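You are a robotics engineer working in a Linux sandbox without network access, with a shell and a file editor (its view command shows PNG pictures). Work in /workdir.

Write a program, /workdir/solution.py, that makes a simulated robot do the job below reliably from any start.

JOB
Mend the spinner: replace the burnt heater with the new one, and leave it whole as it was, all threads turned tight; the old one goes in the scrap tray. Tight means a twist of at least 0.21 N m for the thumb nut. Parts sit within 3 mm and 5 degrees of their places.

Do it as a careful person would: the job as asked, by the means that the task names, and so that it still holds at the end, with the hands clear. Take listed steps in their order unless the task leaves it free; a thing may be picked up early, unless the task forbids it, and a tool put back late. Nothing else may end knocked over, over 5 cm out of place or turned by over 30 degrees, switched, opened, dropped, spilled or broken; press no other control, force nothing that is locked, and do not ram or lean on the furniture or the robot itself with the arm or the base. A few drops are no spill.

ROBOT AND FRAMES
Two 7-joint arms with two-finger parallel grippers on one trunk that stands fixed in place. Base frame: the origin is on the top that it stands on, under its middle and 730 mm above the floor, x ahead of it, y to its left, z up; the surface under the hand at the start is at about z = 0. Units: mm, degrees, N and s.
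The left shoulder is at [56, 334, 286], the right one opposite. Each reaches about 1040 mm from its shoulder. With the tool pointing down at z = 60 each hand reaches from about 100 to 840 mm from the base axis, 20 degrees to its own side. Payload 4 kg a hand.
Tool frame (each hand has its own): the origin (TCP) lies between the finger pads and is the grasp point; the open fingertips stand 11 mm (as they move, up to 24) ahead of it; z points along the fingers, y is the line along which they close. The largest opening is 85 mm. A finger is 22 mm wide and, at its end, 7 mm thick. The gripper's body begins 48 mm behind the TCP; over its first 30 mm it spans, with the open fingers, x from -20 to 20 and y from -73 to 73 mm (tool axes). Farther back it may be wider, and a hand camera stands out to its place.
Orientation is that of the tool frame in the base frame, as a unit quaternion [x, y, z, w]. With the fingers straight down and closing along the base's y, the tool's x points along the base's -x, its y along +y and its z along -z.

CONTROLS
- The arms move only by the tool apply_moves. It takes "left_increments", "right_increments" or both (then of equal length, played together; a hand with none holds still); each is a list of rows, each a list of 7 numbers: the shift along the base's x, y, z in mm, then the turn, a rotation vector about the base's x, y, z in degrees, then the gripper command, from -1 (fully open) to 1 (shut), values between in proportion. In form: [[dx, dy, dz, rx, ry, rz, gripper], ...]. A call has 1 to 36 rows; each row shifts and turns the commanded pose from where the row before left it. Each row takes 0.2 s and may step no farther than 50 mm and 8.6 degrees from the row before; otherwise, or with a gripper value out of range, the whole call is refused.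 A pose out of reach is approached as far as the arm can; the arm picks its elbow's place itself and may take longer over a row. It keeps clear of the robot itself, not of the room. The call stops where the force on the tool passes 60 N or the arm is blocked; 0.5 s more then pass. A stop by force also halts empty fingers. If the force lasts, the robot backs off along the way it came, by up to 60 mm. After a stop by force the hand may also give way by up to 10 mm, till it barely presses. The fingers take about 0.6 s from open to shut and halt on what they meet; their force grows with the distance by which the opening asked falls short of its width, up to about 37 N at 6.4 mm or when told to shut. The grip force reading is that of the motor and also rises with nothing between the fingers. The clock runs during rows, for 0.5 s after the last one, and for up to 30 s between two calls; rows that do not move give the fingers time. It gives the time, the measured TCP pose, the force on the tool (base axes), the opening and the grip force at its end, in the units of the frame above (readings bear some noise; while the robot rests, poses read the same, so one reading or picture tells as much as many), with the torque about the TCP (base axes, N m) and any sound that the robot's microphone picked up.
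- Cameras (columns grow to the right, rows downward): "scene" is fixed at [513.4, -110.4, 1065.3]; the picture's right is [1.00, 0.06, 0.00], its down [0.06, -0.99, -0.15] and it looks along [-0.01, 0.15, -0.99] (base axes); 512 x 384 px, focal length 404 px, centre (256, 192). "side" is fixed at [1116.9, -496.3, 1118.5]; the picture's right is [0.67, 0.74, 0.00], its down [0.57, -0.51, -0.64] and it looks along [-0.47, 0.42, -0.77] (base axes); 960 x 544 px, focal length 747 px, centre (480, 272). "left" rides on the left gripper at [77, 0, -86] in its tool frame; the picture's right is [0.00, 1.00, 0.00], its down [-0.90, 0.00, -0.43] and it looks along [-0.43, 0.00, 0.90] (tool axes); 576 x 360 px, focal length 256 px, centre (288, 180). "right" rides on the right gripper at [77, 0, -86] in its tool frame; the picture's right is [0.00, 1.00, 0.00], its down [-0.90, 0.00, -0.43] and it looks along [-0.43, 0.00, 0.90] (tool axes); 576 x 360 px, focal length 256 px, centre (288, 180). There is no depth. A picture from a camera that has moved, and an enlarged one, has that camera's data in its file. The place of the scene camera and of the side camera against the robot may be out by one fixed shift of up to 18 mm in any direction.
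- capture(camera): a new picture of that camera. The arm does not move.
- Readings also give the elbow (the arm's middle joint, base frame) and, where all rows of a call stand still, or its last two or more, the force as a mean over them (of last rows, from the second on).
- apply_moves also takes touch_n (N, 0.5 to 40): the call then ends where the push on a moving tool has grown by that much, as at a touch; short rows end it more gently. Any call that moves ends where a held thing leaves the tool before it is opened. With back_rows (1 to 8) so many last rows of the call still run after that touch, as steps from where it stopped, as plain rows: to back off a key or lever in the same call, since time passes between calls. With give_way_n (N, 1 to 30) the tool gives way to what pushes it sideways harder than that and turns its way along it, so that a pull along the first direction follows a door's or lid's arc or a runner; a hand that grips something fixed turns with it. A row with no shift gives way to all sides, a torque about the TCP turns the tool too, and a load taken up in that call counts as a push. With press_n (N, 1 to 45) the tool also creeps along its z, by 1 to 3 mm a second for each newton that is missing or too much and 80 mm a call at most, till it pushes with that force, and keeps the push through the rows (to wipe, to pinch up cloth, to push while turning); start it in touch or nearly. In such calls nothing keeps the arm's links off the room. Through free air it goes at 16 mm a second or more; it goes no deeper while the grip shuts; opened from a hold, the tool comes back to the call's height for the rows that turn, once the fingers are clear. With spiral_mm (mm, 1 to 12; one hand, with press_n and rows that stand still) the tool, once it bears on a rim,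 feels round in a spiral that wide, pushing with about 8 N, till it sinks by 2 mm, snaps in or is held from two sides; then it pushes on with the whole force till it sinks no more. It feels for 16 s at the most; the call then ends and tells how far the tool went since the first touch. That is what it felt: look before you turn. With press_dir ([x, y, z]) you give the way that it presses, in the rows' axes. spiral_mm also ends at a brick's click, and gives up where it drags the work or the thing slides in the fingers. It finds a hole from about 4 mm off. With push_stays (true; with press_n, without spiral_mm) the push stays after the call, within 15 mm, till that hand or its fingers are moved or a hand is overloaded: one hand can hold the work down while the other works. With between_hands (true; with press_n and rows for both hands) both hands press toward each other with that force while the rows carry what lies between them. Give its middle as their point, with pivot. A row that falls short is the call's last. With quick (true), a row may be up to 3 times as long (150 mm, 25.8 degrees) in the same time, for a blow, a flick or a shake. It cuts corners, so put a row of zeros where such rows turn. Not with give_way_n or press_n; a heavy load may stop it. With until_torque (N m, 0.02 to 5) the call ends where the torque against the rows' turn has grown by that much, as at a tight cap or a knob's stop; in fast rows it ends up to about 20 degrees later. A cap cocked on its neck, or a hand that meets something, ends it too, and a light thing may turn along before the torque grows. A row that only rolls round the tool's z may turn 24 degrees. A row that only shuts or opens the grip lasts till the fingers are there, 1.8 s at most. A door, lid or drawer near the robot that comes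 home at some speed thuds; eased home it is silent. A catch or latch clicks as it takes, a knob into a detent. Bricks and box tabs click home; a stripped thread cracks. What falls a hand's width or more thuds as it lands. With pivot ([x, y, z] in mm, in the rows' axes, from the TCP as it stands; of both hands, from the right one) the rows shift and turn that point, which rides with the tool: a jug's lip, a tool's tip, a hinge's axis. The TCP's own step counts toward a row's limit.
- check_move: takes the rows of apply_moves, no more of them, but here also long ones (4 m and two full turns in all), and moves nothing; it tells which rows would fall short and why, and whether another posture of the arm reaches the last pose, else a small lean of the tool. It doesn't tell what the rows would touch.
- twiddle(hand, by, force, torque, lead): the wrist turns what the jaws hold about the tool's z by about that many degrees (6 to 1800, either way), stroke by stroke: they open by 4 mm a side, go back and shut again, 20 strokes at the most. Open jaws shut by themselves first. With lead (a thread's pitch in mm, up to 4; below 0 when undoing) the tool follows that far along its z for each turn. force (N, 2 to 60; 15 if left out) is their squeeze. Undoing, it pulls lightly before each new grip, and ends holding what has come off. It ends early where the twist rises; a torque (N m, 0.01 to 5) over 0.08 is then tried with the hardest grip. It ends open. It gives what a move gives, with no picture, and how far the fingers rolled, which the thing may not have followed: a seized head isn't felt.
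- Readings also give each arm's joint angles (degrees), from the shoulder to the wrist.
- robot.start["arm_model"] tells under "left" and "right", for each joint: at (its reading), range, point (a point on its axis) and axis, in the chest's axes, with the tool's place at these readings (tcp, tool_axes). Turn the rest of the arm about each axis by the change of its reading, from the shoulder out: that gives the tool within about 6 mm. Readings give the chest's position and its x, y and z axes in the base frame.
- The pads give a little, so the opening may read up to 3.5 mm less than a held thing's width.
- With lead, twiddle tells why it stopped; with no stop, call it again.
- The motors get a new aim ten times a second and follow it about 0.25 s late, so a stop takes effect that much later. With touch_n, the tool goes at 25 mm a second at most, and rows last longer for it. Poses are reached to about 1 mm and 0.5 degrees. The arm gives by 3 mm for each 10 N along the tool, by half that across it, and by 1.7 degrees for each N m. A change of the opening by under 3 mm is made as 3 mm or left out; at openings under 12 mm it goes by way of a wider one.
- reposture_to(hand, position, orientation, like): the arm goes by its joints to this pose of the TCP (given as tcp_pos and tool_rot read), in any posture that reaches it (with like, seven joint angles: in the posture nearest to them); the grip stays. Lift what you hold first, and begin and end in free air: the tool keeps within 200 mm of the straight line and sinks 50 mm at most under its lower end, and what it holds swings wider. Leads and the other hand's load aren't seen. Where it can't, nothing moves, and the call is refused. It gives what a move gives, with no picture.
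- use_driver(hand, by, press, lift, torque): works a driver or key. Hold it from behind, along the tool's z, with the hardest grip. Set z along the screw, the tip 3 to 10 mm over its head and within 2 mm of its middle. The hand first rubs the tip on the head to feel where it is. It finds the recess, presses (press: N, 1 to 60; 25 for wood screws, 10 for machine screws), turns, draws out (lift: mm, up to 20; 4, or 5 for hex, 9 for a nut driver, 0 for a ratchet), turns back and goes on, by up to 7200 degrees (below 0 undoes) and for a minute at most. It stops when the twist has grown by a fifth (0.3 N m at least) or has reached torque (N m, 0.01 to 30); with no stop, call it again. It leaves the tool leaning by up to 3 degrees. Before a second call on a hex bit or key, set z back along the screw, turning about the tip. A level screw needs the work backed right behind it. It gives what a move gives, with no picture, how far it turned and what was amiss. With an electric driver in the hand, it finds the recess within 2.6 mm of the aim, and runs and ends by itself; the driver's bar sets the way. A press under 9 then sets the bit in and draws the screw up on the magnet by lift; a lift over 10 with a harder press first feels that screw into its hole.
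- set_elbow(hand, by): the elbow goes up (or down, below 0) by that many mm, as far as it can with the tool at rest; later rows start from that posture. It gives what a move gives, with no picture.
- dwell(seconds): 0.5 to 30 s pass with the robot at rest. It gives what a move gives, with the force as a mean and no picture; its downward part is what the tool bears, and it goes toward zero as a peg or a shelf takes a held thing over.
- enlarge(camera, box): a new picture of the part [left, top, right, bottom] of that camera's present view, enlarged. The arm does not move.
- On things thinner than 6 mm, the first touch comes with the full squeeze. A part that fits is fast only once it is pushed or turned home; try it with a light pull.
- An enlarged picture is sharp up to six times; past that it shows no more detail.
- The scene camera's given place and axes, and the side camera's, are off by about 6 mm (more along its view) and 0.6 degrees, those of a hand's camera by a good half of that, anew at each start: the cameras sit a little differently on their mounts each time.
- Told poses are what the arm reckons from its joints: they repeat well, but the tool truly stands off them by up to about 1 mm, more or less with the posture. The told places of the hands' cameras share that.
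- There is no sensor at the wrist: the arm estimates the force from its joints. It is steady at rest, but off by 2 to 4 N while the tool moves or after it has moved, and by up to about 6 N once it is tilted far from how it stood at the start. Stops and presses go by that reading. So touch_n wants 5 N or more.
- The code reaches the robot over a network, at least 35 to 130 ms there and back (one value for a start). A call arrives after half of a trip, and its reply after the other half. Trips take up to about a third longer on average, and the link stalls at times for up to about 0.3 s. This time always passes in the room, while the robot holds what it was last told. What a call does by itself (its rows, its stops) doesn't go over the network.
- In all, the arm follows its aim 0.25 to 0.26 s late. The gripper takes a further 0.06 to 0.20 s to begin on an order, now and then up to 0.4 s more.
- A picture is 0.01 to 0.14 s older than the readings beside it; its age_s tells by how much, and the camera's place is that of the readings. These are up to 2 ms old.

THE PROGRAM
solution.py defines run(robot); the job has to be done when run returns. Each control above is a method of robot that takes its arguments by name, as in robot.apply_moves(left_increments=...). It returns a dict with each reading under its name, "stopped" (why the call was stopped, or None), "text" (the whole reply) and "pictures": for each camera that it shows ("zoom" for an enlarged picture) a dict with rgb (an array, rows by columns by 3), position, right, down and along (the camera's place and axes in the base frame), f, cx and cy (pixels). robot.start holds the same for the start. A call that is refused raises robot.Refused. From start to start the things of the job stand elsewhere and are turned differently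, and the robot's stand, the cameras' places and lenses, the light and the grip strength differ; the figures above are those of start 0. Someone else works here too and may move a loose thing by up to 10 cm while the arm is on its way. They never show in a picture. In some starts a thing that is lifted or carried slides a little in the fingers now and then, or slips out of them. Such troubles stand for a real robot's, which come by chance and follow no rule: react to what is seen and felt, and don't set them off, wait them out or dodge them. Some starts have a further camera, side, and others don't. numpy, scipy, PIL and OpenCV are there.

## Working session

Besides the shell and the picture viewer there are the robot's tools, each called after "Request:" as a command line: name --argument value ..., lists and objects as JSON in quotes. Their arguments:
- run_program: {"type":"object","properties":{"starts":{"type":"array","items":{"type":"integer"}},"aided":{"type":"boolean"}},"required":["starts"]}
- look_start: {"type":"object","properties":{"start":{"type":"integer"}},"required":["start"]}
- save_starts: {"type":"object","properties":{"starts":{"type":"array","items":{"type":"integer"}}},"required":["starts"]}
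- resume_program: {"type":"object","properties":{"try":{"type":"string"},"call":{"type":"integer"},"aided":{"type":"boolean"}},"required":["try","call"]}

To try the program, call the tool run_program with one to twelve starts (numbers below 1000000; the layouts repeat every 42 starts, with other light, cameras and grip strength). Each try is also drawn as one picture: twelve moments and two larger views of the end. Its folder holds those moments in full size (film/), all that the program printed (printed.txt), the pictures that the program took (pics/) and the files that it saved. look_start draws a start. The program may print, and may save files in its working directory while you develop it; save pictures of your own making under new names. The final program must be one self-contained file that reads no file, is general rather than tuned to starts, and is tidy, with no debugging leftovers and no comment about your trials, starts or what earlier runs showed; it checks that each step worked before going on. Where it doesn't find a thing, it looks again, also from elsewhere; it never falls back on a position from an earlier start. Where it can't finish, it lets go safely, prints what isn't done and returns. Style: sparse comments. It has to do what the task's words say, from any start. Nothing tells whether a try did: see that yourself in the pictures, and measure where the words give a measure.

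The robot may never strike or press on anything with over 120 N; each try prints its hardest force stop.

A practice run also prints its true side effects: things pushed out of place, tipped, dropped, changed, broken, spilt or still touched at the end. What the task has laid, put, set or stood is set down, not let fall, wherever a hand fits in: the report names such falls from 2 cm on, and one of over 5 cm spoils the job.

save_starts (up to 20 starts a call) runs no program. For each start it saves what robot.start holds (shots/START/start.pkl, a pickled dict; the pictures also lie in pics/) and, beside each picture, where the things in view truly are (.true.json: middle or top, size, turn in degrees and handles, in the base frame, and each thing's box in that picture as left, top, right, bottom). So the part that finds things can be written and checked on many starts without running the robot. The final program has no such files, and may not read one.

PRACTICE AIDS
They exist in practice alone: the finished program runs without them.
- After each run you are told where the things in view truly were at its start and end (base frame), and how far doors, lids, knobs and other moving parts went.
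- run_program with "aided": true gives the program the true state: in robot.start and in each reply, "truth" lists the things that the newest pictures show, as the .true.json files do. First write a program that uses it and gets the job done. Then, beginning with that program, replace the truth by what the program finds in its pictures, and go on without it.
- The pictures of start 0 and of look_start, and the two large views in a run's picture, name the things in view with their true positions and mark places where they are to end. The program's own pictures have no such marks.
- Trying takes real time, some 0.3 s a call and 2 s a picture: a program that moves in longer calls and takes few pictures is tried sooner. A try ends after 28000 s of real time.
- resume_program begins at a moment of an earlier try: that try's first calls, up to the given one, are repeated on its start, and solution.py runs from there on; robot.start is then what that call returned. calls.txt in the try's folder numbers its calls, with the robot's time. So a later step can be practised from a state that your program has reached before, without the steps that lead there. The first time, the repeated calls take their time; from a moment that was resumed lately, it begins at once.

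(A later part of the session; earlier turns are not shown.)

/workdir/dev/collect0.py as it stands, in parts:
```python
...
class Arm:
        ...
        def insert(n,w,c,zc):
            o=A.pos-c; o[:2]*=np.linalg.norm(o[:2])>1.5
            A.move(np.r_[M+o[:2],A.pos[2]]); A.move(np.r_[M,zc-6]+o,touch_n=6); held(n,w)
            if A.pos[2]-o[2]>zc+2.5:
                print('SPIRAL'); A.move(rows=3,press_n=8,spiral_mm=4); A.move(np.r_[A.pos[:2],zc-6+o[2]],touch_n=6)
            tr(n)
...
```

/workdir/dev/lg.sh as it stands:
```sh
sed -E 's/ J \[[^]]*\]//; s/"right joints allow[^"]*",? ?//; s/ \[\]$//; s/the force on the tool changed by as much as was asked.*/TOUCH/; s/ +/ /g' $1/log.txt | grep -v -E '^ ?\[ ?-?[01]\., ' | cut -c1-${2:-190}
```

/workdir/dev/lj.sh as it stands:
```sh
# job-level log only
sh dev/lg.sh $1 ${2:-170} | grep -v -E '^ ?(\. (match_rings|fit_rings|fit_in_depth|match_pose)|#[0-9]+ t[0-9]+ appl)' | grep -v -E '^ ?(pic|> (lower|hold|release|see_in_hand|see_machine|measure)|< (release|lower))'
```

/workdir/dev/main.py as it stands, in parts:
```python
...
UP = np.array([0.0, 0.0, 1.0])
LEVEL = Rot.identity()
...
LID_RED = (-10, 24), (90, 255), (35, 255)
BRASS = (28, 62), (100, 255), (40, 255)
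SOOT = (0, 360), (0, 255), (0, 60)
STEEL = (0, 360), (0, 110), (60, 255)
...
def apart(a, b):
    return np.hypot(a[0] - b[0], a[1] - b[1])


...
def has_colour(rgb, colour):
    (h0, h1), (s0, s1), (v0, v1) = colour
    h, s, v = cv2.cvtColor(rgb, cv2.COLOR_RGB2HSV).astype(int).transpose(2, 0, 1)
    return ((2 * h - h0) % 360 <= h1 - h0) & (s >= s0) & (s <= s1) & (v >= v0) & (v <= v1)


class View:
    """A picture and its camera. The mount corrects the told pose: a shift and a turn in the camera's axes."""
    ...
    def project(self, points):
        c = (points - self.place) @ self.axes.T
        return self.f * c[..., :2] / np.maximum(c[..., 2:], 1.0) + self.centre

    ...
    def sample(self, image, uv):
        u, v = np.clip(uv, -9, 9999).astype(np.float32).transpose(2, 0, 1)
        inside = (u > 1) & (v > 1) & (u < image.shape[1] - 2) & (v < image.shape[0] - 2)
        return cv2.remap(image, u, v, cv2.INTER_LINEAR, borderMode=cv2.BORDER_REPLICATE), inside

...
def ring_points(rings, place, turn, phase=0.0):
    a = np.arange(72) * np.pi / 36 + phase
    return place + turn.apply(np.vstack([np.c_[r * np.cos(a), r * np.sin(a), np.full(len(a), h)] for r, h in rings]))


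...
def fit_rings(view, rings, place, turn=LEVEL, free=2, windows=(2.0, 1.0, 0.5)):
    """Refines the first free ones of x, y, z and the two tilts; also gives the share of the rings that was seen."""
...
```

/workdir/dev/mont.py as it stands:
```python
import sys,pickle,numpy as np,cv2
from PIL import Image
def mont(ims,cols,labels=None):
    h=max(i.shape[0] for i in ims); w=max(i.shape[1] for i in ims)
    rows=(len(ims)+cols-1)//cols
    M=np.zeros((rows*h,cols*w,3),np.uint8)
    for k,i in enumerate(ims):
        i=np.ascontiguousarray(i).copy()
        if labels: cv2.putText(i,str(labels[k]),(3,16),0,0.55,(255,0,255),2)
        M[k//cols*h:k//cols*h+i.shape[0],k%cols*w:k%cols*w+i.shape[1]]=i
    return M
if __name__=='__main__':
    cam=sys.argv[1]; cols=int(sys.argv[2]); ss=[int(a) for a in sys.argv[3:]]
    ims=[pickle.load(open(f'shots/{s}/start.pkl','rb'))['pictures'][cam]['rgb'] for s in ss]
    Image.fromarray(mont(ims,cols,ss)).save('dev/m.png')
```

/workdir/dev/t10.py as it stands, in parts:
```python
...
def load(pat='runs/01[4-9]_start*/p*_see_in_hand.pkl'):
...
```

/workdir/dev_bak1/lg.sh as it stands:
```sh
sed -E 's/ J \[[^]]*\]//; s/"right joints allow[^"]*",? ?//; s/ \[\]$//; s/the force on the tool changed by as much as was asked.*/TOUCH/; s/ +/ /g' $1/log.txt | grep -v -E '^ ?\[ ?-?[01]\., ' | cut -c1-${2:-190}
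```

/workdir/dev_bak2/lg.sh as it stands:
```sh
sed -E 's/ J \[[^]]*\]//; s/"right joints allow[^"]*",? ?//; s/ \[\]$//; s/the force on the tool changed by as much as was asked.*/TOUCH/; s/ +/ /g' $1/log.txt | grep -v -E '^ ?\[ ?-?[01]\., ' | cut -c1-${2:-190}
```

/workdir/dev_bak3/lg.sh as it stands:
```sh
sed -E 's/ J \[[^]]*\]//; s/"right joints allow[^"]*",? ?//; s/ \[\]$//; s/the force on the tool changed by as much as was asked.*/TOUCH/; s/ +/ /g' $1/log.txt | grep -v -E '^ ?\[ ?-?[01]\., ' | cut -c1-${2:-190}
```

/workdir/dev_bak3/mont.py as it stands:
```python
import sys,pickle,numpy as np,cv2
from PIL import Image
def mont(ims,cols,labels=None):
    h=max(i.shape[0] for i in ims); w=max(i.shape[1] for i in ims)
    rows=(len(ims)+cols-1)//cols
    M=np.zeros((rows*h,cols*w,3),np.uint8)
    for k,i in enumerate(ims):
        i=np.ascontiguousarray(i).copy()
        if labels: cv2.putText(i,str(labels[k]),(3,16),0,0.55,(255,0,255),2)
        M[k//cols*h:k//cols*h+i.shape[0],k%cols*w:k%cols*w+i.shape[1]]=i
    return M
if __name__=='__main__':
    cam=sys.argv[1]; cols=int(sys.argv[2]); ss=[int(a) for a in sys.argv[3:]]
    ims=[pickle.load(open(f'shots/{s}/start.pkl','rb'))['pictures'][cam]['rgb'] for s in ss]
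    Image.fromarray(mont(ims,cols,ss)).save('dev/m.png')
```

```bash
cd /workdir && sh dev/lj.sh runs/020_start0 | sed -n '/DROP lid/,$p' | cut -c1-150; sh dev/lg.sh runs/020_start2 250 | sed -n '/> turn_over/,/EXC turn/p' | grep -v '^ *\.'
```

```text
 !!DROP lid r 20
 !!EXC set_down Slipped('the lid slipped out of the fingers')
 !!EXC park Slipped('the lid slipped out of the fingers')
 > park lid
 > pick lid
 > locate lid False
 < measure (None, 'TRUE', (([535., -9., 75.]), 0, 'age', 0))
 < see_machine (([465.5, -24. , 0. ]), '', 'TRUE', ([465., -24., 58.]))
 . find_patch (array([533. , -9.5, 78. ]), None)
 . triangulate [535.4 -9.3 74.9]
 < measure ((([535.7, -9.1, 75. ]), 'tilt 0.0'), 'TRUE', (([535., -9., 75.]), 0, 'age', 0))
 < locate 
 > take lid Rotation.from_matrix(array([[1., 0., 0.],
 < hold (True, (([-0.1, -0. , 8.7]), (0.0)))
 < take True
 < pick None
 < see_machine (([465.6, -23.9, 0. ]), '', 'TRUE', ([465., -24., 58.]))
 > set_down [537.3 -17.6 49. ] -174.9585269270812
 < set_down True
 < park True
 > scrap_old
 > see_tray scrap tray
 . find_tray [788.8 77.7 4. ] 0.97
 < see_tray (([788.8, 77.7, 4. ]), 'TRUE', ([789., 78., 11.]))
 > pick burnt heater 28
 > locate burnt heater False
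 . triangulate [464.3 -23.6 84.7]
 < measure ((([464.3, -23.6, 84. ]), 'tilt 0.0'), 'TRUE', (([464., -24., 84.]), 0, 'age', 0))
 < locate 
 > centre_in_tray burnt heater
 < centre_in_tray False
 > take burnt heater Rotation.from_matrix(array([[1., 0., 0.],
 < hold (True, (([5.8, 0. , 2.3]), (28.0)))
 < take True
 < pick None
 > set_down [788.8 77.7 4. ] -150.7752211811747
 !!DROP burnt heater r 106
 !!EXC set_down Slipped('the burnt heater slipped out of the fingers')
 !!EXC scrap_old Slipped('the burnt heater slipped out of the fingers')
 > scrap_old
 > see_tray scrap tray
 . find_tray [788.5 77.9 4. ] 0.97
 < see_tray (([788.5, 77.9, 4. ]), 'TRUE', ([789., 78., 11.]))
 > pick burnt heater 28
 > locate burnt heater False
 < measure (None, 'TRUE', (([522., 47., 89.]), 90, 'age', 0))
 < see_machine (([465.6, -23.9, 0. ]), '', 'TRUE', ([465., -24., 58.]))
 . find_patch None
 < see_machine (([465.8, -23.9, 0. ]), '', 'TRUE', ([465., -24., 58.]))
 . find_patch None
 . triangulate [145.7 101.2 31.2]
 < measure ((([145.9, 100.7, 30. ]), 'tilt 0.0'), 'TRUE', (([522., 47., 89.]), 90, 'age', 0))
 < locate 
 > centre_in_tray burnt heater
 < centre_in_tray False
 > take burnt heater Rotation.from_matrix(array([[1., 0., 0.],
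 < hold (True, (([ 6.5, -0. , 1. ]), (28.0)))
 < take True
 < pick None
 > set_down [788.5 77.9 4. ] -150.7524900192316
 < set_down True
 > is_scrapped
 > see_tray scrap tray
 . find_tray [788.4 77.8 4. ] 0.97
 < see_tray (([788.4, 77.8, 4. ]), 'TRUE', ([789., 78., 11.]))
 > locate burnt heater
 . triangulate [788.4 77.7 29.6]
 < measure ((([788.4, 77.7, 30. ]), 'tilt 0.0'), 'TRUE', (([522., 47., 89.]), 90, 'age', 0))
 < locate 
 < is_scrapped True
 < scrap_old True
 > assemble new heater
 > pick new heater 0
 > locate new heater False
 < measure (None, 'TRUE', (([788., 78., 30.]), 0, 'age', 0))
 !!MOVED favour box [-280. 162. 33.] [-281. 242. 33.]
 < measure (None, 'TRUE', (([788., 78., 30.]), 0, 'age', 0))
 < see_machine (([465.6, -23.8, 0. ]), '', 'TRUE', ([465., -24., 58.]))
 . find_patch None
 < measure (None, 'TRUE', (([788., 78., 30.]), 0, 'age', 0))
 . triangulate [788.5 77.7 29.7]
 < measure ((([788.6, 77.8, 30. ]), 'tilt 0.0'), 'TRUE', (([788., 78., 30.]), 0, 'age', 0))
 < locate 
 > centre_in_tray new heater
 < centre_in_tray False
 > take new heater Rotation.from_matrix(array([[1., 0., 0.],
 < hold (True, (([ 6.3, -0. , 2.1]), (28.0)))
 < take True
 < pick None
 > fit_on 84.0
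 < see_machine (([465.8, -23.4, 0. ]), '', 'TRUE', ([465., -24., 58.]))
 < see_in_hand (True, ([6.1, 0. , 1.4]), '28.0', 'TRUE', (([ 5.7, -0.2, 2.1]), (0, 'age', 0)))
 < fit_on True
 > is_seated new heater 84.0
 > locate new heater
 . triangulate [466.3 -24.4 84.3]
 < measure ((([466.3, -24.3, 84. ]), 'tilt 0.0'), 'TRUE', (([466., -24., 84.]), 0, 'age', 0))
 < locate 
 < is_seated True
 < assemble True
 > assemble lid
 > pick lid 0
 > locate lid False
 . triangulate [537. -18.2 75.4]
 < measure ((([537.1, -18.1, 75. ]), 'tilt 0.0'), 'TRUE', (([537., -18., 75.]), 0, 'age', 0))
 < locate 
 > take lid Rotation.from_matrix(array([[1., 0., 0.],
 < hold (True, (([-0.2, -0. , 9. ]), (0.0)))
 < take True
 < pick None
 > fit_on 105.0
 < see_machine (([465.4, -24. , 0. ]), '', 'TRUE', ([465., -24., 58.]))
 < see_in_hand (True, ([-0.4, 0.1, 9. ]), '0.0', 'TRUE', (([-0.4, 0.3, 9. ]), (0, 'age', 0)))
 < fit_on True
 > is_seated lid 105.0
 > locate lid
 . triangulate [465.8 -23.6 105.4]
 < measure ((([465.9, -23.6, 105. ]), 'tilt 0.0'), 'TRUE', (([466., -24., 105.]), 0, 'age', 0))
 < locate 
 < is_seated True
 < assemble True
 > fasten
 > assemble thumb nut
 > pick thumb nut 0
 > locate thumb nut False
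 . triangulate [472.6 52. 66.5]
 < measure ((([472.4, 51.5, 66. ]), 'tilt 0.0'), 'TRUE', (([472. , 51. , 66.5]), 0, 'age', 0))
 < locate 
 > take thumb nut Rotation.from_matrix(array([[1., 0., 0.],
 < take False
 > locate thumb nut True
 < see_machine (([465.7, -24.1, 0. ]), '', 'TRUE', ([465., -24., 58.]))
 . find_patch (array([470.7, 52.4, 62.8]), None)
 . triangulate [470.2 52.7 66.4]
 < measure ((([470.2, 52.9, 66. ]), 'tilt 0.0'), 'TRUE', (([470. , 53. , 66.5]), 0, 'age', 0))
 < locate 
 > take thumb nut Rotation.from_matrix(array([[1., 0., 0.],
 < take False
 > locate thumb nut True
 < see_machine (([465.5, -24. , 0. ]), '', 'TRUE', ([465., -24., 58.]))
 . find_patch (array([470. , 52. , 62.8]), None)
 . triangulate [469.4 52.6 66.3]
 < measure ((([469.4, 52.8, 66. ]), 'tilt 0.0'), 'TRUE', (([469. , 53. , 66.5]), 0, 'age', 0))
 < locate 
 > take thumb nut Rotation.from_matrix(array([[1., 0., 0.],
 < take False
 > locate thumb nut True
 < see_machine (([465.7, -24. , 0. ]), '', 'TRUE', ([465., -24., 58.]))
 . find_patch (array([469.6, 52.2, 62.8]), None)
 . triangulate [469.4 52.5 66.2]
 < measure ((([469.4, 52.6, 66. ]), 'tilt 0.0'), 'TRUE', (([469. , 53. , 66.5]), 0, 'age', 0))
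 < locate 
 > take thumb nut Rotation.from_matrix(array([[1., 0., 0.],
 < hold (True, (([ 0.4, -0. , 9.3]), (0.0)))
 < take True
 < pick None
 > fit_on 128.0
 < see_machine (([465.5, -23.9, 0. ]), '', 'TRUE', ([465., -24., 58.]))
 < see_in_hand (True, ([-0.1, 0. , 9.4]), '0.0', 'TRUE', (([ 0.1, -0.2, 9.4]), (1, 'age', 0)))
 < fit_on True
 > is_seated thumb nut 128.0
 > locate thumb nut
 . triangulate [465.4 -24.1 128.1]
 < measure ((([465.5, -24. , 128. ]), 'tilt 0.0'), 'TRUE', (([466. , -24. , 128.5]), 0, 'age', 0))
 < locate 
 < is_seated True
 < assemble True
 > tighten
 > is_tight
 < is_tight True
 < tighten True
 > is_seated thumb nut 122.0
 > locate thumb nut
 . triangulate [465.4 -23.8 122.2]
 < measure ((([465.4, -23.8, 122. ]), 'tilt 0.0'), 'TRUE', (([466. , -24. , 121.5]), 0, 'age', 0))
 < locate 
 < is_seated True
 < fasten True
 > is_scrapped
 > see_tray scrap tray
 . find_tray [788.7 77.4 4. ] 0.97
 < see_tray (([788.7, 77.4, 4. ]), 'TRUE', ([789., 78., 11.]))
 > locate burnt heater
 < measure (None, 'TRUE', (([507., 35., 75.]), 180, 'age', 0))
 < see_machine (([466.2, -23.2, 0. ]), '', 'TRUE', ([466., -24., 58.]))
 . find_patch (array([507.7, 33.8, 77. ]), None)
 . triangulate [507.6 34.6 75.3]
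 < measure ((([507.6, 34.7, 75. ]), 'tilt 0.0'), 'TRUE', (([507., 35., 75.]), 180, 'age', 0))
 < locate 
 < is_scrapped False
 > scrap_old
 > see_tray scrap tray
 . find_tray [788.7 77.8 4. ] 0.97
 < see_tray (([788.7, 77.8, 4. ]), 'TRUE', ([789., 78., 11.]))
 > pick burnt heater 28
 > locate burnt heater False
 . triangulate [508. 35.1 75.8]
 < measure ((([507.6, 34.6, 75. ]), 'tilt 0.0'), 'TRUE', (([507., 35., 75.]), 180, 'age', 0))
 < locate 
 > centre_in_tray burnt heater
 < centre_in_tray False
 > take burnt heater Rotation.from_matrix(array([[1., 0., 0.],
 < hold (True, (([-0.3, 0. , 0.2]), (0.0)))
 < take True
 < pick None
 > set_down [788.7 77.8 4. ] -150.7649028951206
 < set_down True
 > is_scrapped
 > see_tray scrap tray
 . find_tray [788.8 78. 4. ] 0.98
 < see_tray (([788.8, 78. , 4. ]), 'TRUE', ([789., 78., 11.]))
 < is_scrapped True
 < scrap_old True
 > withdraw
 < withdraw None
 > turn_over lid
 > see_in_hand
 pic 43 {'camera': 'right', 'box': [117, 129, 460, 344]}
 < see_in_hand (True, ([-0.2, -0.1, 1.3]), '0.0', 'TRUE', (([-1.1, -0. , 1.3]), (180, 'age', 0)))
 #255 t484 appl 7[ 0. 0. 258.9 0. 0. 0. ] g1.00 -> [497.4, 0.0, 379.1] F [-0.4, 1.3, -0.5] Mz 0.1 w 56.0 46.6
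 !!EXC turn_over Refused('it found no way there; nothing moved')
```

```bash
cd /workdir && ls runs/020_start0/*.pkl | sed 's/.*\///' | tr '\n' ' '; sh dev/lg.sh runs/020_start0 200 | sed -n '/> pick thumb nut/,/< take True/p' | grep -E '^ ?(#|[<>] take)' | head -60
```

```text
p001_find_machine.pkl p002_calibrate_camera.pkl p003_calibrate_camera.pkl p004_calibrate_camera.pkl p005_calibrate_camera.pkl p006_calibrate_camera.pkl p007_calibrate_camera.pkl p008_calibrate_camera.pkl p009_calibrate_camera.pkl p010_calibrate_camera.pkl p011_survey.pkl p012_survey.pkl p013_see_machine.pkl p014_see_machine.pkl p015_measure.pkl p016_measure.pkl p017_see_machine.pkl p018_measure.pkl p019_measure.pkl p020_see_machine.pkl p021_locate.pkl p022_measure.pkl p023_measure.pkl p024_see_machine.pkl p025_see_tray.pkl p026_measure.pkl p027_measure.pkl p028_see_tray.pkl p029_measure.pkl p030_measure.pkl p031_see_machine.pkl p032_locate.pkl p033_locate.pkl p034_locate.pkl p035_locate.pkl p036_see_machine.pkl p037_locate.pkl p038_locate.pkl p039_locate.pkl p040_locate.pkl p041_locate.pkl p042_measure.pkl p043_measure.pkl p044_see_tray.pkl p045_is_scrapped.pkl p046_measure.pkl p047_measure.pkl p048_measure.pkl p049_measure.pkl p050_locate.pkl p051_locate.pkl p052_measure.pkl p053_measure.pkl p054_locate.pkl p055_see_machine.pkl p056_locate.pkl p057_measure.pkl p058_measure.pkl p059_locate.pkl p060_locate.pkl p061_measure.pkl p062_measure.pkl p063_see_machine.pkl p064_see_in_hand.pkl p065_measure.pkl p066_measure.pkl p067_measure.pkl p068_measure.pkl p069_see_machine.pkl p070_see_in_hand.pkl p071_measure.pkl p072_measure.pkl p073_measure.pkl p074_measure.pkl p075_see_machine.pkl p076_locate.pkl p077_measure.pkl p078_measure.pkl p079_see_machine.pkl p080_locate.pkl p081_measure.pkl p082_measure.pkl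 p083_see_machine.pkl p084_locate.pkl p085_measure.pkl p086_measure.pkl p087_see_machine.pkl p088_see_in_hand.pkl p089_measure.pkl p090_measure.pkl p091_measure.pkl p092_measure.pkl p093_see_tray.pkl p094_is_scrapped.pkl p095_measure.pkl p096_measure.pkl p097_locate.pkl p098_locate.pkl p099_locate.pkl p100_see_machine.pkl p101_locate.pkl p102_measure.pkl p103_measure.pkl p104_see_tray.pkl p105_measure.pkl p106_measure.pkl p107_see_tray.pkl p108_is_scrapped.pkl  #342 t704 appl 1[0. 0. 0. 0. 0. 0.] g-1.00 -> [465.4, -24.1, 157.1] F [-0.6, 2.1, 0.7] Mz 0.03 w 85.1 0.1
 #343 t705 appl 1[0. 0. 2.7 0. 0. 0. ] g-1.00 -> [465.4, -24.2, 159.9] F [-1.3, 2.4, -0.6] Mz -0.04 w 85.1 0.1
 #344 t707 appl 5[101.7 46.5 0. 0. 0. 35.8] g-1.00 -> [567.2, 22.3, 159.5] F [-1.2, 2.7, -1.8] Mz -0.02 w 85.1 0.1
 #347 t709 appl 3[-95.7 29.2 0.1 0. 0. 0. ] g-1.00 -> [471.5, 51.2, 160.3] F [-1.3, 1.8, -0.7] Mz 0.03 w 85.1 0.1
 #348 t712 appl 5[ 0. 0.2 -43.4 0. 0. 0. ] g-1.00 {'touch_n': 12} -> [470.9, 51.8, 116.5] F [-1.4, 1.8, 1.0] Mz 0.07 w 85.1 0.2
 > take thumb nut Rotation.from_matrix(array([[1., 0., 0.],
 #351 t714 appl 1[0. 0. 0. 0. 0. 0.] g-0.07 -> [470.9, 52.9, 119.3] F [-0.9, 3.0, 2.9] Mz -0.05 w 47.2 0.7
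 #352 t715 appl 1[ 1. -0.2 -1.6 0. 0. -0.1] g-0.07 -> [472.5, 52.3, 117.8] F [-1.5, 1.9, 5.3] Mz -0.05 w 47.5 0.7
 #353 t717 appl 9[ 0. 0. -40. 0. 0. 0.] g-0.07 {'touch_n': 8} -> [473.3, 51.7, 94.2] F [-1.9, 2.4, 1.7] Mz -0.12 w 46.8 0.1 ["stopped in row 8 (right hand): TOUCH
 #354 t718 appl 1[ 0. 0. 30.8 0. 0. 0. ] g-0.07 -> [472.6, 51.4, 123.6] F [-1.0, 3.5, -0.2] Mz -0.07 w 46.1 0.1
 < take False
 #355 t719 appl 1[0. 0. 0. 0. 0. 0.] g-1.00 -> [472.9, 51.6, 123.9] F [-0.8, 2.6, 0.2] Mz -0.07 w 85.1 0.2
 #356 t720 appl 1[ 0. 0. 35.3 0. 0. 0. ] g-1.00 -> [472.6, 51.6, 159.7] F [-2.7, 2.8, -1.0] Mz 0.05 w 85.1 0.0
 #357 t721 appl 2[ -7.6 -75.6 0.1 0.1 0.3 0. ] g-1.00 -> [464.8, -24.2, 159.9] F [-0.4, 2.1, 0.4] Mz -0.08 w 85.1 0.0
 #360 t724 appl 5[-31.5 -24.1 189. -0.2 0.2 -35.7] g-1.00 -> [432.8, -48.8, 349.4] F [-1.2, 2.0, 1.0] Mz -0.02 w 85.1 0.1
 #363 t728 appl 7[ -62.8 104.3 -189.1 0. 0. 50.9] g-1.00 -> [371.6, 55.6, 159.0] F [-1.4, 1.8, -0.3] Mz -0.1 w 85.1 0.1
 #366 t731 appl 3[100.2 -4.2 0.3 0. 0. -15.1] g-1.00 -> [470.4, 52.5, 160.3] F [-2.9, 4.8, 0.5] Mz 0.01 w 85.1 0.0
 #367 t733 appl 5[ 0. 0. -43.1 0. 0. 0. ] g-1.00 {'touch_n': 12} -> [470.7, 51.8, 116.5] F [-0.2, 3.3, 1.0] Mz 0.02 w 85.1 0.0
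 > take thumb nut Rotation.from_matrix(array([[1., 0., 0.],
 #370 t736 appl 1[0. 0. 0. 0. 0. 0.] g-0.07 -> [470.8, 52.0, 116.9] F [-0.1, 3.2, 0.9] Mz 0.04 w 46.1 0.0
 #371 t736 appl 2[ 0. 0. 43.2 0. 0. 0. ] g-0.07 -> [470.5, 51.6, 159.8] F [-0.8, 2.6, -0.3] Mz 0.02 w 46.1 0.0
 #372 t737 appl 2[-0.7 1.2 0. 0. 0. 15.2] g-0.07 -> [469.9, 53.1, 159.7] F [-0.2, 2.6, -0.3] Mz 0.05 w 46.1 0.1
 #373 t740 appl 5[ 0. 0. -44.9 0. 0. 0. ] g-0.07 {'touch_n': 12} -> [469.6, 53.7, 114.5] F [-0.5, 3.5, -0.2] Mz 0.05 w 46.1 0.1
 #374 t742 appl 8[ 0.2 -0.2 -39.9 0. 0. 0. ] g-0.07 {'touch_n': 8} -> [470.9, 54.1, 96.1] F [-1.7, 1.4, 1.2] Mz 0.01 w 46.4 0.3 ["stopped in row 7 (right hand): TOUCH
 #375 t743 appl 1[ 0. 0. 28.9 0. 0. 0. ] g-0.07 -> [470.1, 52.7, 124.4] F [-2.3, 2.5, -1.0] Mz -0.1 w 46.1 0.1
 < take False
 #376 t744 appl 1[0. 0. 0. 0. 0. 0.] g-1.00 -> [470.1, 52.7, 124.4] F [-2.5, 2.7, -1.1] Mz -0.1 w 85.1 0.1
 #377 t744 appl 1[ 0. 0. 35.2 0. 0. 0. ] g-1.00 -> [469.9, 53.4, 158.8] F [1.0, 2.3, -1.8] Mz -0.02 w 85.1 0.1
 #378 t746 appl 2[ -4.8 -77.7 0.3 0. 0. 0. ] g-1.00 -> [465.3, -24.3, 159.4] F [-1.0, 3.4, -0.4] Mz 0.04 w 85.1 0.1
 #381 t749 appl 7[-32. -24. 189.1 0. 0. -51. ] g-1.00 -> [432.6, -48.3, 349.3] F [-1.3, 3.0, -0.5] Mz 0.0 w 85.1 0.0
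 #384 t752 appl 7[ -63.3 103.7 -189.1 0. 0. 50.9] g-1.00 -> [370.8, 54.5, 159.6] F [-1.6, 2.1, 0.9] Mz -0.07 w 85.1 0.2
 #387 t756 appl 3[ 99.9 -3.5 0.1 0. 0. -15. ] g-1.00 -> [470.0, 51.0, 159.2] F [-0.5, 3.0, -0.5] Mz -0.19 w 85.1 0.0
 #388 t758 appl 5[ 0. 0.2 -42.7 0. 0. 0. ] g-1.00 {'touch_n': 12} -> [469.9, 52.2, 116.6] F [0.4, 3.0, 1.0] Mz 0.02 w 85.1 0.0
 > take thumb nut Rotation.from_matrix(array([[1., 0., 0.],
 #391 t760 appl 1[0. 0. 0. 0. 0. 0.] g-0.07 -> [469.9, 52.2, 116.8] F [0.5, 3.0, 0.9] Mz 0.03 w 46.1 0.1
 #392 t761 appl 2[ 0. 0. 43. 0. 0. 0.] g-0.07 -> [469.2, 51.6, 159.7] F [-0.1, 2.8, -1.0] Mz -0.13 w 46.1 0.0
 #393 t763 appl 4[ -0.4 1. 0.1 0. 0. -29.9] g-0.07 -> [469.1, 52.9, 160.3] F [-2.1, 2.0, -0.5] Mz -0.08 w 46.1 0.1
 #394 t765 appl 5[ 0.1 0. -45.1 0. 0. 0. ] g-0.07 {'touch_n': 12} -> [469.2, 52.3, 114.3] F [-1.6, 3.1, 0.4] Mz 0.04 w 46.1 0.1
 #395 t767 appl 8[ 0. 0.1 -39.8 0. 0. 0. ] g-0.07 {'touch_n': 8} -> [470.2, 53.2, 96.5] F [-0.9, 2.8, 0.0] Mz -0.03 w 46.1 0.1 ["stopped in row 6 (right hand): TOUCH
 #396 t768 appl 1[ 0. 0. 28.5 0. 0. 0. ] g-0.07 -> [469.4, 52.7, 124.9] F [-0.4, 2.2, 0.1] Mz -0.04 w 46.1 0.1
 < take False
 #397 t769 appl 1[0. 0. 0. 0. 0. 0.] g-1.00 -> [469.5, 52.7, 125.0] F [-0.4, 2.2, 0.0] Mz -0.04 w 85.1 0.0
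 #398 t770 appl 1[ 0. 0. 35. 0. 0. 0.] g-1.00 -> [468.7, 52.4, 160.0] F [-0.6, 1.8, 0.5] Mz -0.13 w 85.1 0.0
 #399 t771 appl 2[ -4.1 -76.9 0. -0.3 -0.3 0. ] g-1.00 -> [465.6, -23.4, 158.6] F [-0.1, 2.2, 0.6] Mz -0.09 w 85.1 0.2
 #402 t774 appl 5[-31.8 -24.2 189.4 0.3 -0.3 -5.9] g-1.00 -> [433.3, -47.5, 349.5] F [-0.5, 0.9, 0.2] Mz -0.01 w 85.1 0.0
 #405 t778 appl 7[ -64. 103.6 -189.2 0. 0. 51. ] g-1.00 -> [370.4, 55.0, 160.5] F [-0.6, 2.8, 0.1] Mz 0.07 w 85.1 0.0
 #408 t781 appl 3[100.2 -3.7 -0.1 0. 0. -15.1] g-1.00 -> [469.5, 51.9, 159.4] F [-2.1, 2.7, -0.7] Mz 0.04 w 85.1 0.1
 #409 t783 appl 5[ 0.1 0. -42.8 0. 0. 0. ] g-1.00 {'touch_n': 12} -> [470.1, 51.2, 116.1] F [-1.3, 3.6, 0.5] Mz 0.06 w 85.1 0.0
 > take thumb nut Rotation.from_matrix(array([[1., 0., 0.],
 #412 t786 appl 1[0. 0. 0. 0. 0. 0.] g-0.07 -> [470.0, 51.4, 116.9] F [-1.3, 3.7, 0.4] Mz 0.06 w 46.1 0.1
 #413 t787 appl 2[ 0. 0. 43.2 0. 0. 0. ] g-0.07 -> [469.8, 51.7, 160.1] F [-2.3, 4.5, -1.2] Mz -0.03 w 46.1 0.1
 #414 t790 appl 15[ -0.7 0.9 0. 0. 0. -119.9] g-0.07 -> [469.3, 52.6, 159.4] F [-1.0, 2.2, 0.2] Mz -0.17 w 46.1 0.0
 #415 t793 appl 5[ 0. 0. -44.9 0. 0. 0. ] g-0.07 {'touch_n': 12} -> [469.1, 52.7, 115.1] F [-0.4, 4.0, 1.2] Mz -0.01 w 46.1 0.0
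 #416 t795 appl 8[ 0.1 0. -40. 0. 0. 0. ] g-0.07 {'touch_n': 8} -> [468.8, 52.7, 75.0] F [-1.5, 2.3, 0.3] Mz -0.04 w 46.1 0.1
 #417 t797 appl 1[0. 0. 0. 0. 0. 0.] g1.00 -> [468.9, 52.7, 75.3] F [-1.7, 2.0, 0.5] Mz -0.03 w 28.1 36.8
 #418 t799 appl 10[ 0.1 -0.1 45. 0. 0. 0. ] g1.00 {'touch_n': 14} -> [469.5, 52.3, 120.5] F [-0.9, 1.2, -1.1] Mz -0.11 w 28.1 36.7
 < take True
```

```bash
cd /workdir && cat dev/mp.py; grep -n "turn_over" -A28 runs/020_start3/log.txt | grep -v '\. ' | sed -E 's/"right joints allow[^"]*",? ?//; s/ +/ /g' | cut -c1-230 | head -50
```

```text
import sys,pickle,glob,os
sys.path.insert(0,'dev')
from mont import mont
import numpy as np, cv2
cols=int(sys.argv[1]); fs=sys.argv[2:]
ims=[cv2.resize(np.array(pickle.load(open(f,'rb'))['pic']['rgb']),(576,360)) for f in fs]
cv2.imwrite("dev/m.png",mont(ims,cols,[f.split('runs/')[-1] for f in fs])[...,::-1])
657: > turn_over thumb nut
658- > see_in_hand
659- pic 49 {'camera': 'right', 'box': [156, 161, 394, 310]}
678- #293 t548 repo -> [380.3, -8.6, 379.4] F [0.7, 1.1, -0.9] Mz -0.21 w 27.2 44.1 J [-43 49 -69 127 98 -43 -27] 
680- #295 t556 LEFTrepo -> [380.2, 116.0, 379.9] F [0.6, 0.8, -1.3] Mz -0.43 w 44.0 0.0 J [-46 34 -40 125 -70 77 58] 
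685- #300 t573 repo -> [290.2, -461.9, 420.1] F [0.1, -0.9, -2.6] Mz -0.07 w 84.8 0.0 J [-42 -6 -10 92 -1 94 2] 
--
703: < turn_over None
704- > locate thumb nut False
708- pic 50 {'camera': 'right', 'box': [324, 109, 501, 220]}
715- pic 51 {'camera': 'right', 'box': [168, 122, 389, 259]}
723- < locate 
724- > take thumb nut Rotation.from_matrix(array([[1., 0., 0.],
725- [0., 1., 0.],
726- [0., 0., 1.]])) -177.98235426136455 0
```

```bash
cd /workdir && python3 dev/mp.py 2 runs/020_start0/p032_locate.pkl runs/020_start0/p033_locate.pkl runs/020_start0/p021_locate.pkl runs/020_start0/p042_measure.pkl; sed -n '/> turn_over/,/< turn_over/p' runs/020_start3/log.txt | grep -v '^ *\. ' | sed -E 's/"right joints allow[^"]*",? ?//; s/ +/ /g' | cut -c1-200
```

```text
 > turn_over thumb nut
 > see_in_hand
 pic 49 {'camera': 'right', 'box': [156, 161, 394, 310]}
 < see_in_hand (True, ([ 0.1, -0. , 8.4]), '0.0', 'TRUE', (([-0.3, -0.3, 9.2]), (180, 'age', 0)))
 #292 t538 appl 7[ 0. 0. 259.9 0. 0. 0. ] g1.00 -> [473.2, 18.0, 380.4] F [-0.8, 0.3, -0.9] Mz -0.03 w 27.2 43.4 J [ 36 34 -11 47 6 100 -3] []
 #293 t548 repo -> [380.3, -8.6, 379.4] F [0.7, 1.1, -0.9] Mz -0.21 w 27.2 44.1 J [-43 49 -69 127 98 -43 -27] 
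 #294 t549 LEFTappl 1[0. 0. 0. 0. 0. 0.] g-0.02 -> [290.1, 489.8, 419.6] F [-0.7, 0.5, 0.8] Mz -0.24 w 44.0 0.0 J [ 69 -32 58 92 28 105 172] ["left joints allow a turn about the tool's z of: [20.0, -3
 #295 t556 LEFTrepo -> [380.2, 116.0, 379.9] F [0.6, 0.8, -1.3] Mz -0.43 w 44.0 0.0 J [-46 34 -40 125 -70 77 58] 
 #296 t560 LEFTappl 19[ -0.2 -90. 0.1 0. 0. 0. ] g-0.02 {'touch_n': 8} -> [379.6, 25.5, 380.3] F [2.1, 1.4, -0.4] Mz -0.65 w 44.0 0.0 J [-33 34 -44 128 -85 67 64] ["left joints allow a turn about the 
 #297 t562 LEFTappl 1[0. 0. 0. 0. 0. 0.] g1.00 -> [379.6, 25.6, 380.3] F [2.0, 1.5, -0.3] Mz -0.65 w 27.2 43.6 J [-33 34 -44 128 -85 67 64] ["left joints allow a turn about the tool's z of: [110.0, -2
 #298 t563 appl 1[0. 0. 0. 0. 0. 0.] g-1.00 -> [379.9, -8.8, 380.5] F [-0.1, 1.9, -1.5] Mz -0.33 w 84.8 0.1 J [-43 49 -69 127 98 -43 -27] []
 #299 t565 appl 6[ 0.2 -90. -0.4 0. 0. 0. ] g-1.00 -> [380.3, -98.5, 379.6] F [0.2, 2.6, -1.9] Mz -0.07 w 84.8 0.0 J [-57 47 -66 125 115 -56 -39] []
 #300 t573 repo -> [290.2, -461.9, 420.1] F [0.1, -0.9, -2.6] Mz -0.07 w 84.8 0.0 J [-42 -6 -10 92 -1 94 2] 
 #301 t580 LEFTrepo -> [450.3, -44.3, 379.9] F [-0.7, -1.0, -1.0] Mz -0.32 w 27.2 43.9 J [ 25 40 -52 46 32 104 -17] 
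 > set_down [525.7 -38.2 49. ] -175.79152858912255
 #302 t582 LEFTappl 6[ 75.4 6.1 -219.9 0. 0.1 48.3] g1.00 -> [525.3, -37.1, 159.5] F [-0.4, 0.9, 0.1] Mz -0.25 w 27.2 44.0 J [ 21 51 -38 65 30 74 -62] ["left joints allow a turn about the tool's z of:
 #303 t584 LEFTappl 4[ 0.1 -0.3 -39.9 0. 0. 0. ] g1.00 {'touch_n': 12} -> [525.0, -38.1, 120.1] F [-0.3, 0.3, -0.7] Mz -0.07 w 27.2 44.1 J [ 21 53 -37 68 31 69 -62] ["left joints allow a turn about th
 > lower [525.7 -38.2 66. ]
 #304 t587 LEFTappl 11[ 0.2 0. -53. 0. 0. 0. ] g1.00 {'touch_n': 6} -> [525.1, -38.3, 74.4] F [0.2, -1.0, 1.0] Mz -0.08 w 27.2 43.6 J [ 22 56 -35 70 32 63 -64] ["left joints allow a turn about the too
 < lower -0.5999639857023169
 > release
 #305 t588 LEFTappl 1[0. 0. 0. 0. 0. 0.] g-0.02 -> [525.1, -38.4, 74.3] F [0.2, -1.3, 0.5] Mz -0.09 w 43.2 0.1 J [ 22 56 -35 70 32 63 -64] ["left joints allow a turn about the tool's z of: [260.0, -16
 #306 t589 LEFTappl 3[ 0. 0. 45. 0. 0. 0.] g-0.02 -> [525.2, -37.9, 120.5] F [-0.3, 0.1, 1.3] Mz -0.42 w 43.2 0.1 J [ 22 53 -36 68 30 68 -62] ["left joints allow a turn about the tool's z of: [250.0, 
 < release None
 < set_down True
 > withdraw
 #307 t590 LEFTappl 1[0. 0. 0. 0. 0. 0.] g-1.00 -> [525.0, -37.9, 119.4] F [0.5, 0.1, 1.2] Mz -0.33 w 84.8 0.0 J [ 22 53 -36 68 30 68 -62] ["left joints allow a turn about the tool's z of: [250.0, -16
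 #308 t592 LEFTappl 3[ 0. 0. 100.3 0. 0. 0. ] g-1.00 -> [525.3, -37.7, 220.6] F [1.6, 1.2, 0.8] Mz -0.24 w 84.8 0.0 J [ 22 48 -38 58 27 82 -59] ["left joints allow a turn about the tool's z of: [250.0
 < withdraw None
 #309 t595 LEFTrepo -> [289.6, 462.1, 419.5] F [0.4, 0.3, 0.3] Mz -0.21 w 84.8 0.0 J [-4 -8 22 93 3 94 -4] 
 < turn_over None
```

View /workdir/dev/m.png

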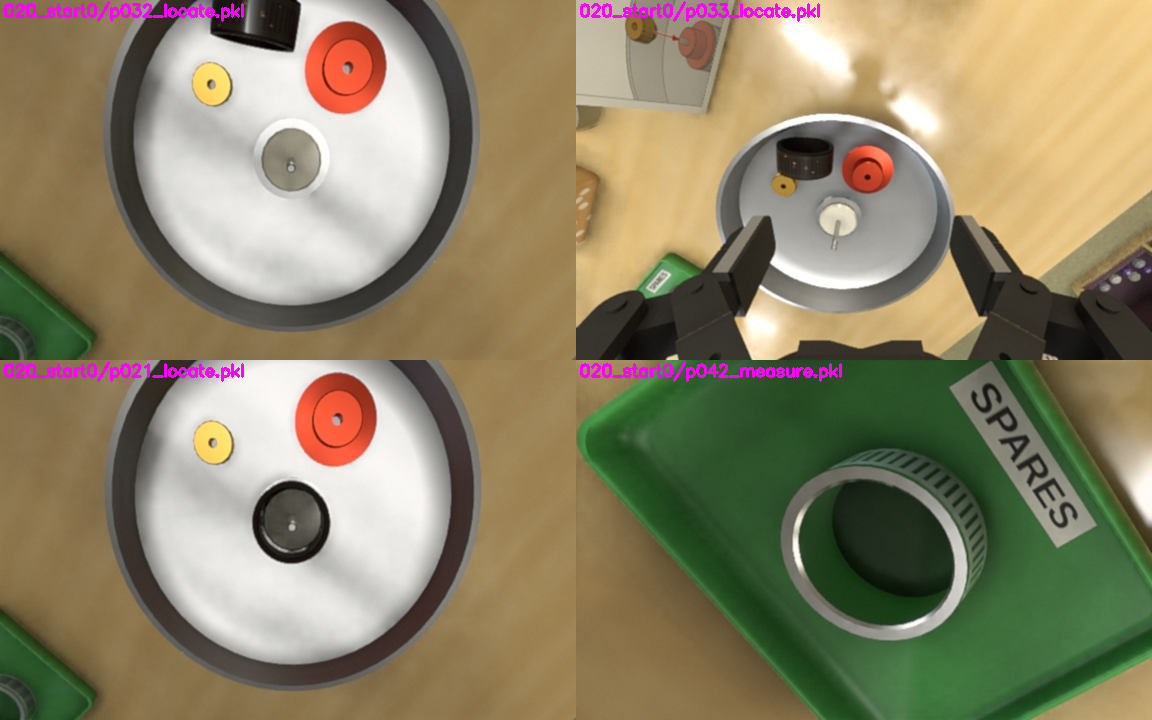

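```bash
cd /workdir && cat > dev/t16.py <<'E'
import sys,glob,pickle,numpy as np
sys.path.insert(0,'dev')
from main import *
np.set_printoptions(precision=2,suppress=True,linewidth=200)
res={'burnt heater':[], 'new heater':[]}
for f in sorted(glob.glob('runs/01[4-9]_start*/p*_measure.pkl')+glob.glob('runs/020_start*/p*_measure.pkl')):
    d=pickle.load(open(f,'rb'))
    if not d.get('truth'): continue
    v=View(d['pic'],d['mount'],d['shift'])
    for t in d['truth']:
        if t['name'] in res and t.get('tilt',0) in (0,180):
            c=np.array(t['centre'],float)+13*UP
            uv=v.project(c)
            if abs(uv[0]-288)>130 or abs(uv[1]-180)>110: continue
            # not under the lid
            if any(u['name']=='spinner lid' and apart(u['centre'],c)<10 for u in d['truth']): continue
            rings=[(28.0, -0.5), (24.3, 0.0), (23.5, -1.0), (23.5, -25.2)]
            p,_,seen=fit_rings(v,rings,c)
            if seen<0.4: continue
            px,ins=v.sample(v.rgb,v.project(ring_points([(26,0)],p,LEVEL))[None])
            px2,ins=v.sample(v.rgb,v.project(ring_points([(23.5,-6),(23.5,-14),(28,-6),(28,-14)],p,LEVEL))[None])
            res[t['name']].append((has_colour(px,SOOT).mean(),has_colour(px,STEEL).mean(),np.median(px.max(-1)),f))
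for k,r in res.items():
    a=np.array([x[:3] for x in r]); print(k,len(a)); print(np.percentile(a,[0,1,5,50,95,99,100],axis=0).T)
    for x in sorted(r,key=lambda x:x[2])[:: (1 if k[0]=='n' else -1)][:4]: print(x)
E
python3 dev/t16.py
```

```text
burnt heater 128
[[ 0.64  0.67  0.94  0.97  1.    1.    1.  ]
 [ 0.    0.    0.    0.02  0.06  0.15  0.22]
 [12.   14.   16.53 30.   44.82 51.56 55.  ]]
(np.float64(0.9444444444444444), np.float64(0.05555555555555555), np.float64(55.0), 'runs/018_start4/p024_measure.pkl')
(np.float64(0.8472222222222222), np.float64(0.2222222222222222), np.float64(52.5), 'runs/018_start2/p025_measure.pkl')
(np.float64(0.9583333333333334), np.float64(0.041666666666666664), np.float64(49.0), 'runs/018_start2/p023_measure.pkl')
(np.float64(0.9583333333333334), np.float64(0.041666666666666664), np.float64(48.0), 'runs/016_start7/p020_measure.pkl')
new heater 200
[[  0.     0.     0.     0.     0.07   0.12   0.12]
 [  0.89   0.89   0.94   1.     1.     1.     1.  ]
 [ 89.    90.98  98.47 144.   219.1  245.52 254.  ]]
(np.float64(0.125), np.float64(0.8888888888888888), np.float64(89.0), 'runs/016_start15/p030_measure.pkl')
(np.float64(0.027777777777777776), np.float64(0.9722222222222222), np.float64(89.0), 'runs/019_start41/p028_measure.pkl')
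(np.float64(0.05555555555555555), np.float64(0.9583333333333334), np.float64(91.0), 'runs/015_start5/p024_measure.pkl')
(np.float64(0.09722222222222222), np.float64(0.9027777777777778), np.float64(91.0), 'runs/016_start16/p031_measure.pkl')
```

```bash
cd /workdir && cat > dev/t17.py <<'E'
import sys,glob,pickle,numpy as np
sys.path.insert(0,'dev')
from main import *
np.set_printoptions(precision=2,suppress=True,linewidth=200)
M={'thumb nut':([(13.15, 0.0), (3.3, 0.0)],8.5,BRASS,(5,8,11)),'spinner lid':([(16.0, 0.0), (3.57, 0.0), (29.0, -17.0)],13,LID_RED,(5,10,14))}
res={k:[] for k in M}
for f in sorted(glob.glob('runs/01[4-9]_start*/p*_measure.pkl')+glob.glob('runs/020_start*/p*_measure.pkl')):
    d=pickle.load(open(f,'rb'))
    if not d.get('truth'): continue
    v=View(d['pic'],d['mount'],d['shift'])
    for t in d['truth']:
        if t['name'] in res and t.get('tilt',0) in (0,):
            rings,h,col,rs=M[t['name']]
            c=np.array(t['centre'],float)+h*UP
            uv=v.project(c)
            if abs(uv[0]-288)>100 or abs(uv[1]-180)>80: continue
            if t['name'][0]=='s' and any(u['name']=='thumb nut' and apart(u['centre'],c)<10 for u in d['truth']): continue
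            p,_,seen=fit_rings(v,rings,c)
            if seen<0.4: continue
            px,ins=v.sample(v.rgb,v.project(ring_points([(r,0) for r in rs],p,LEVEL))[None])
            hsv=np.median(cv2.cvtColor(px,cv2.COLOR_RGB2HSV)[0],axis=0)*[2,1,1]
            res[t['name']].append((has_colour(px,col).mean(),*hsv,f))
for k,r in res.items():
    a=np.array([x[:4] for x in r]); print(k,len(a)); print(np.percentile(a,[0,1,5,50,95,99,100],axis=0).T)
    for x in sorted(r,key=lambda x:x[0])[:5]: print(np.array(x[:4]),x[4])
E
python3 dev/t17.py
```

```text
thumb nut 237
[[  1.     1.     1.     1.     1.     1.     1.  ]
 [ 34.    34.    38.    40.    42.    42.    42.  ]
 [167.   168.36 172.   183.   195.2  198.64 200.  ]
 [ 78.    89.    99.4  143.   183.   197.28 215.  ]]
[  1.  40. 186. 146.] runs/014_start2/p013_measure.pkl
[  1.   40.  187.5 148. ] runs/014_start2/p029_measure.pkl
[  1.  40. 185. 152.] runs/014_start2/p032_measure.pkl
[  1.  40. 186. 149.] runs/014_start2/p033_measure.pkl
[  1.   40.  188.   99.5] runs/015_start11/p022_measure.pkl
spinner lid 259
[[  0.89   0.9    0.9    0.93   1.     1.     1.  ]
 [  8.    10.    10.    10.    12.    12.    12.  ]
 [193.   200.   203.   213.   228.1  233.84 235.  ]
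 [ 54.    58.58  68.8  121.   170.05 213.42 215.  ]]
[  0.89  10.   212.   125.  ] runs/017_start17/p016_measure.pkl
[  0.9  10.  211.  129.5] runs/016_start9/p035_measure.pkl
[  0.9  10.  210.  133. ] runs/017_start17/p041_measure.pkl
[  0.9  10.  205.  123.5] runs/017_start21/p016_measure.pkl
[  0.9  10.  208.  152. ] runs/018_start7/p018_measure.pkl
```

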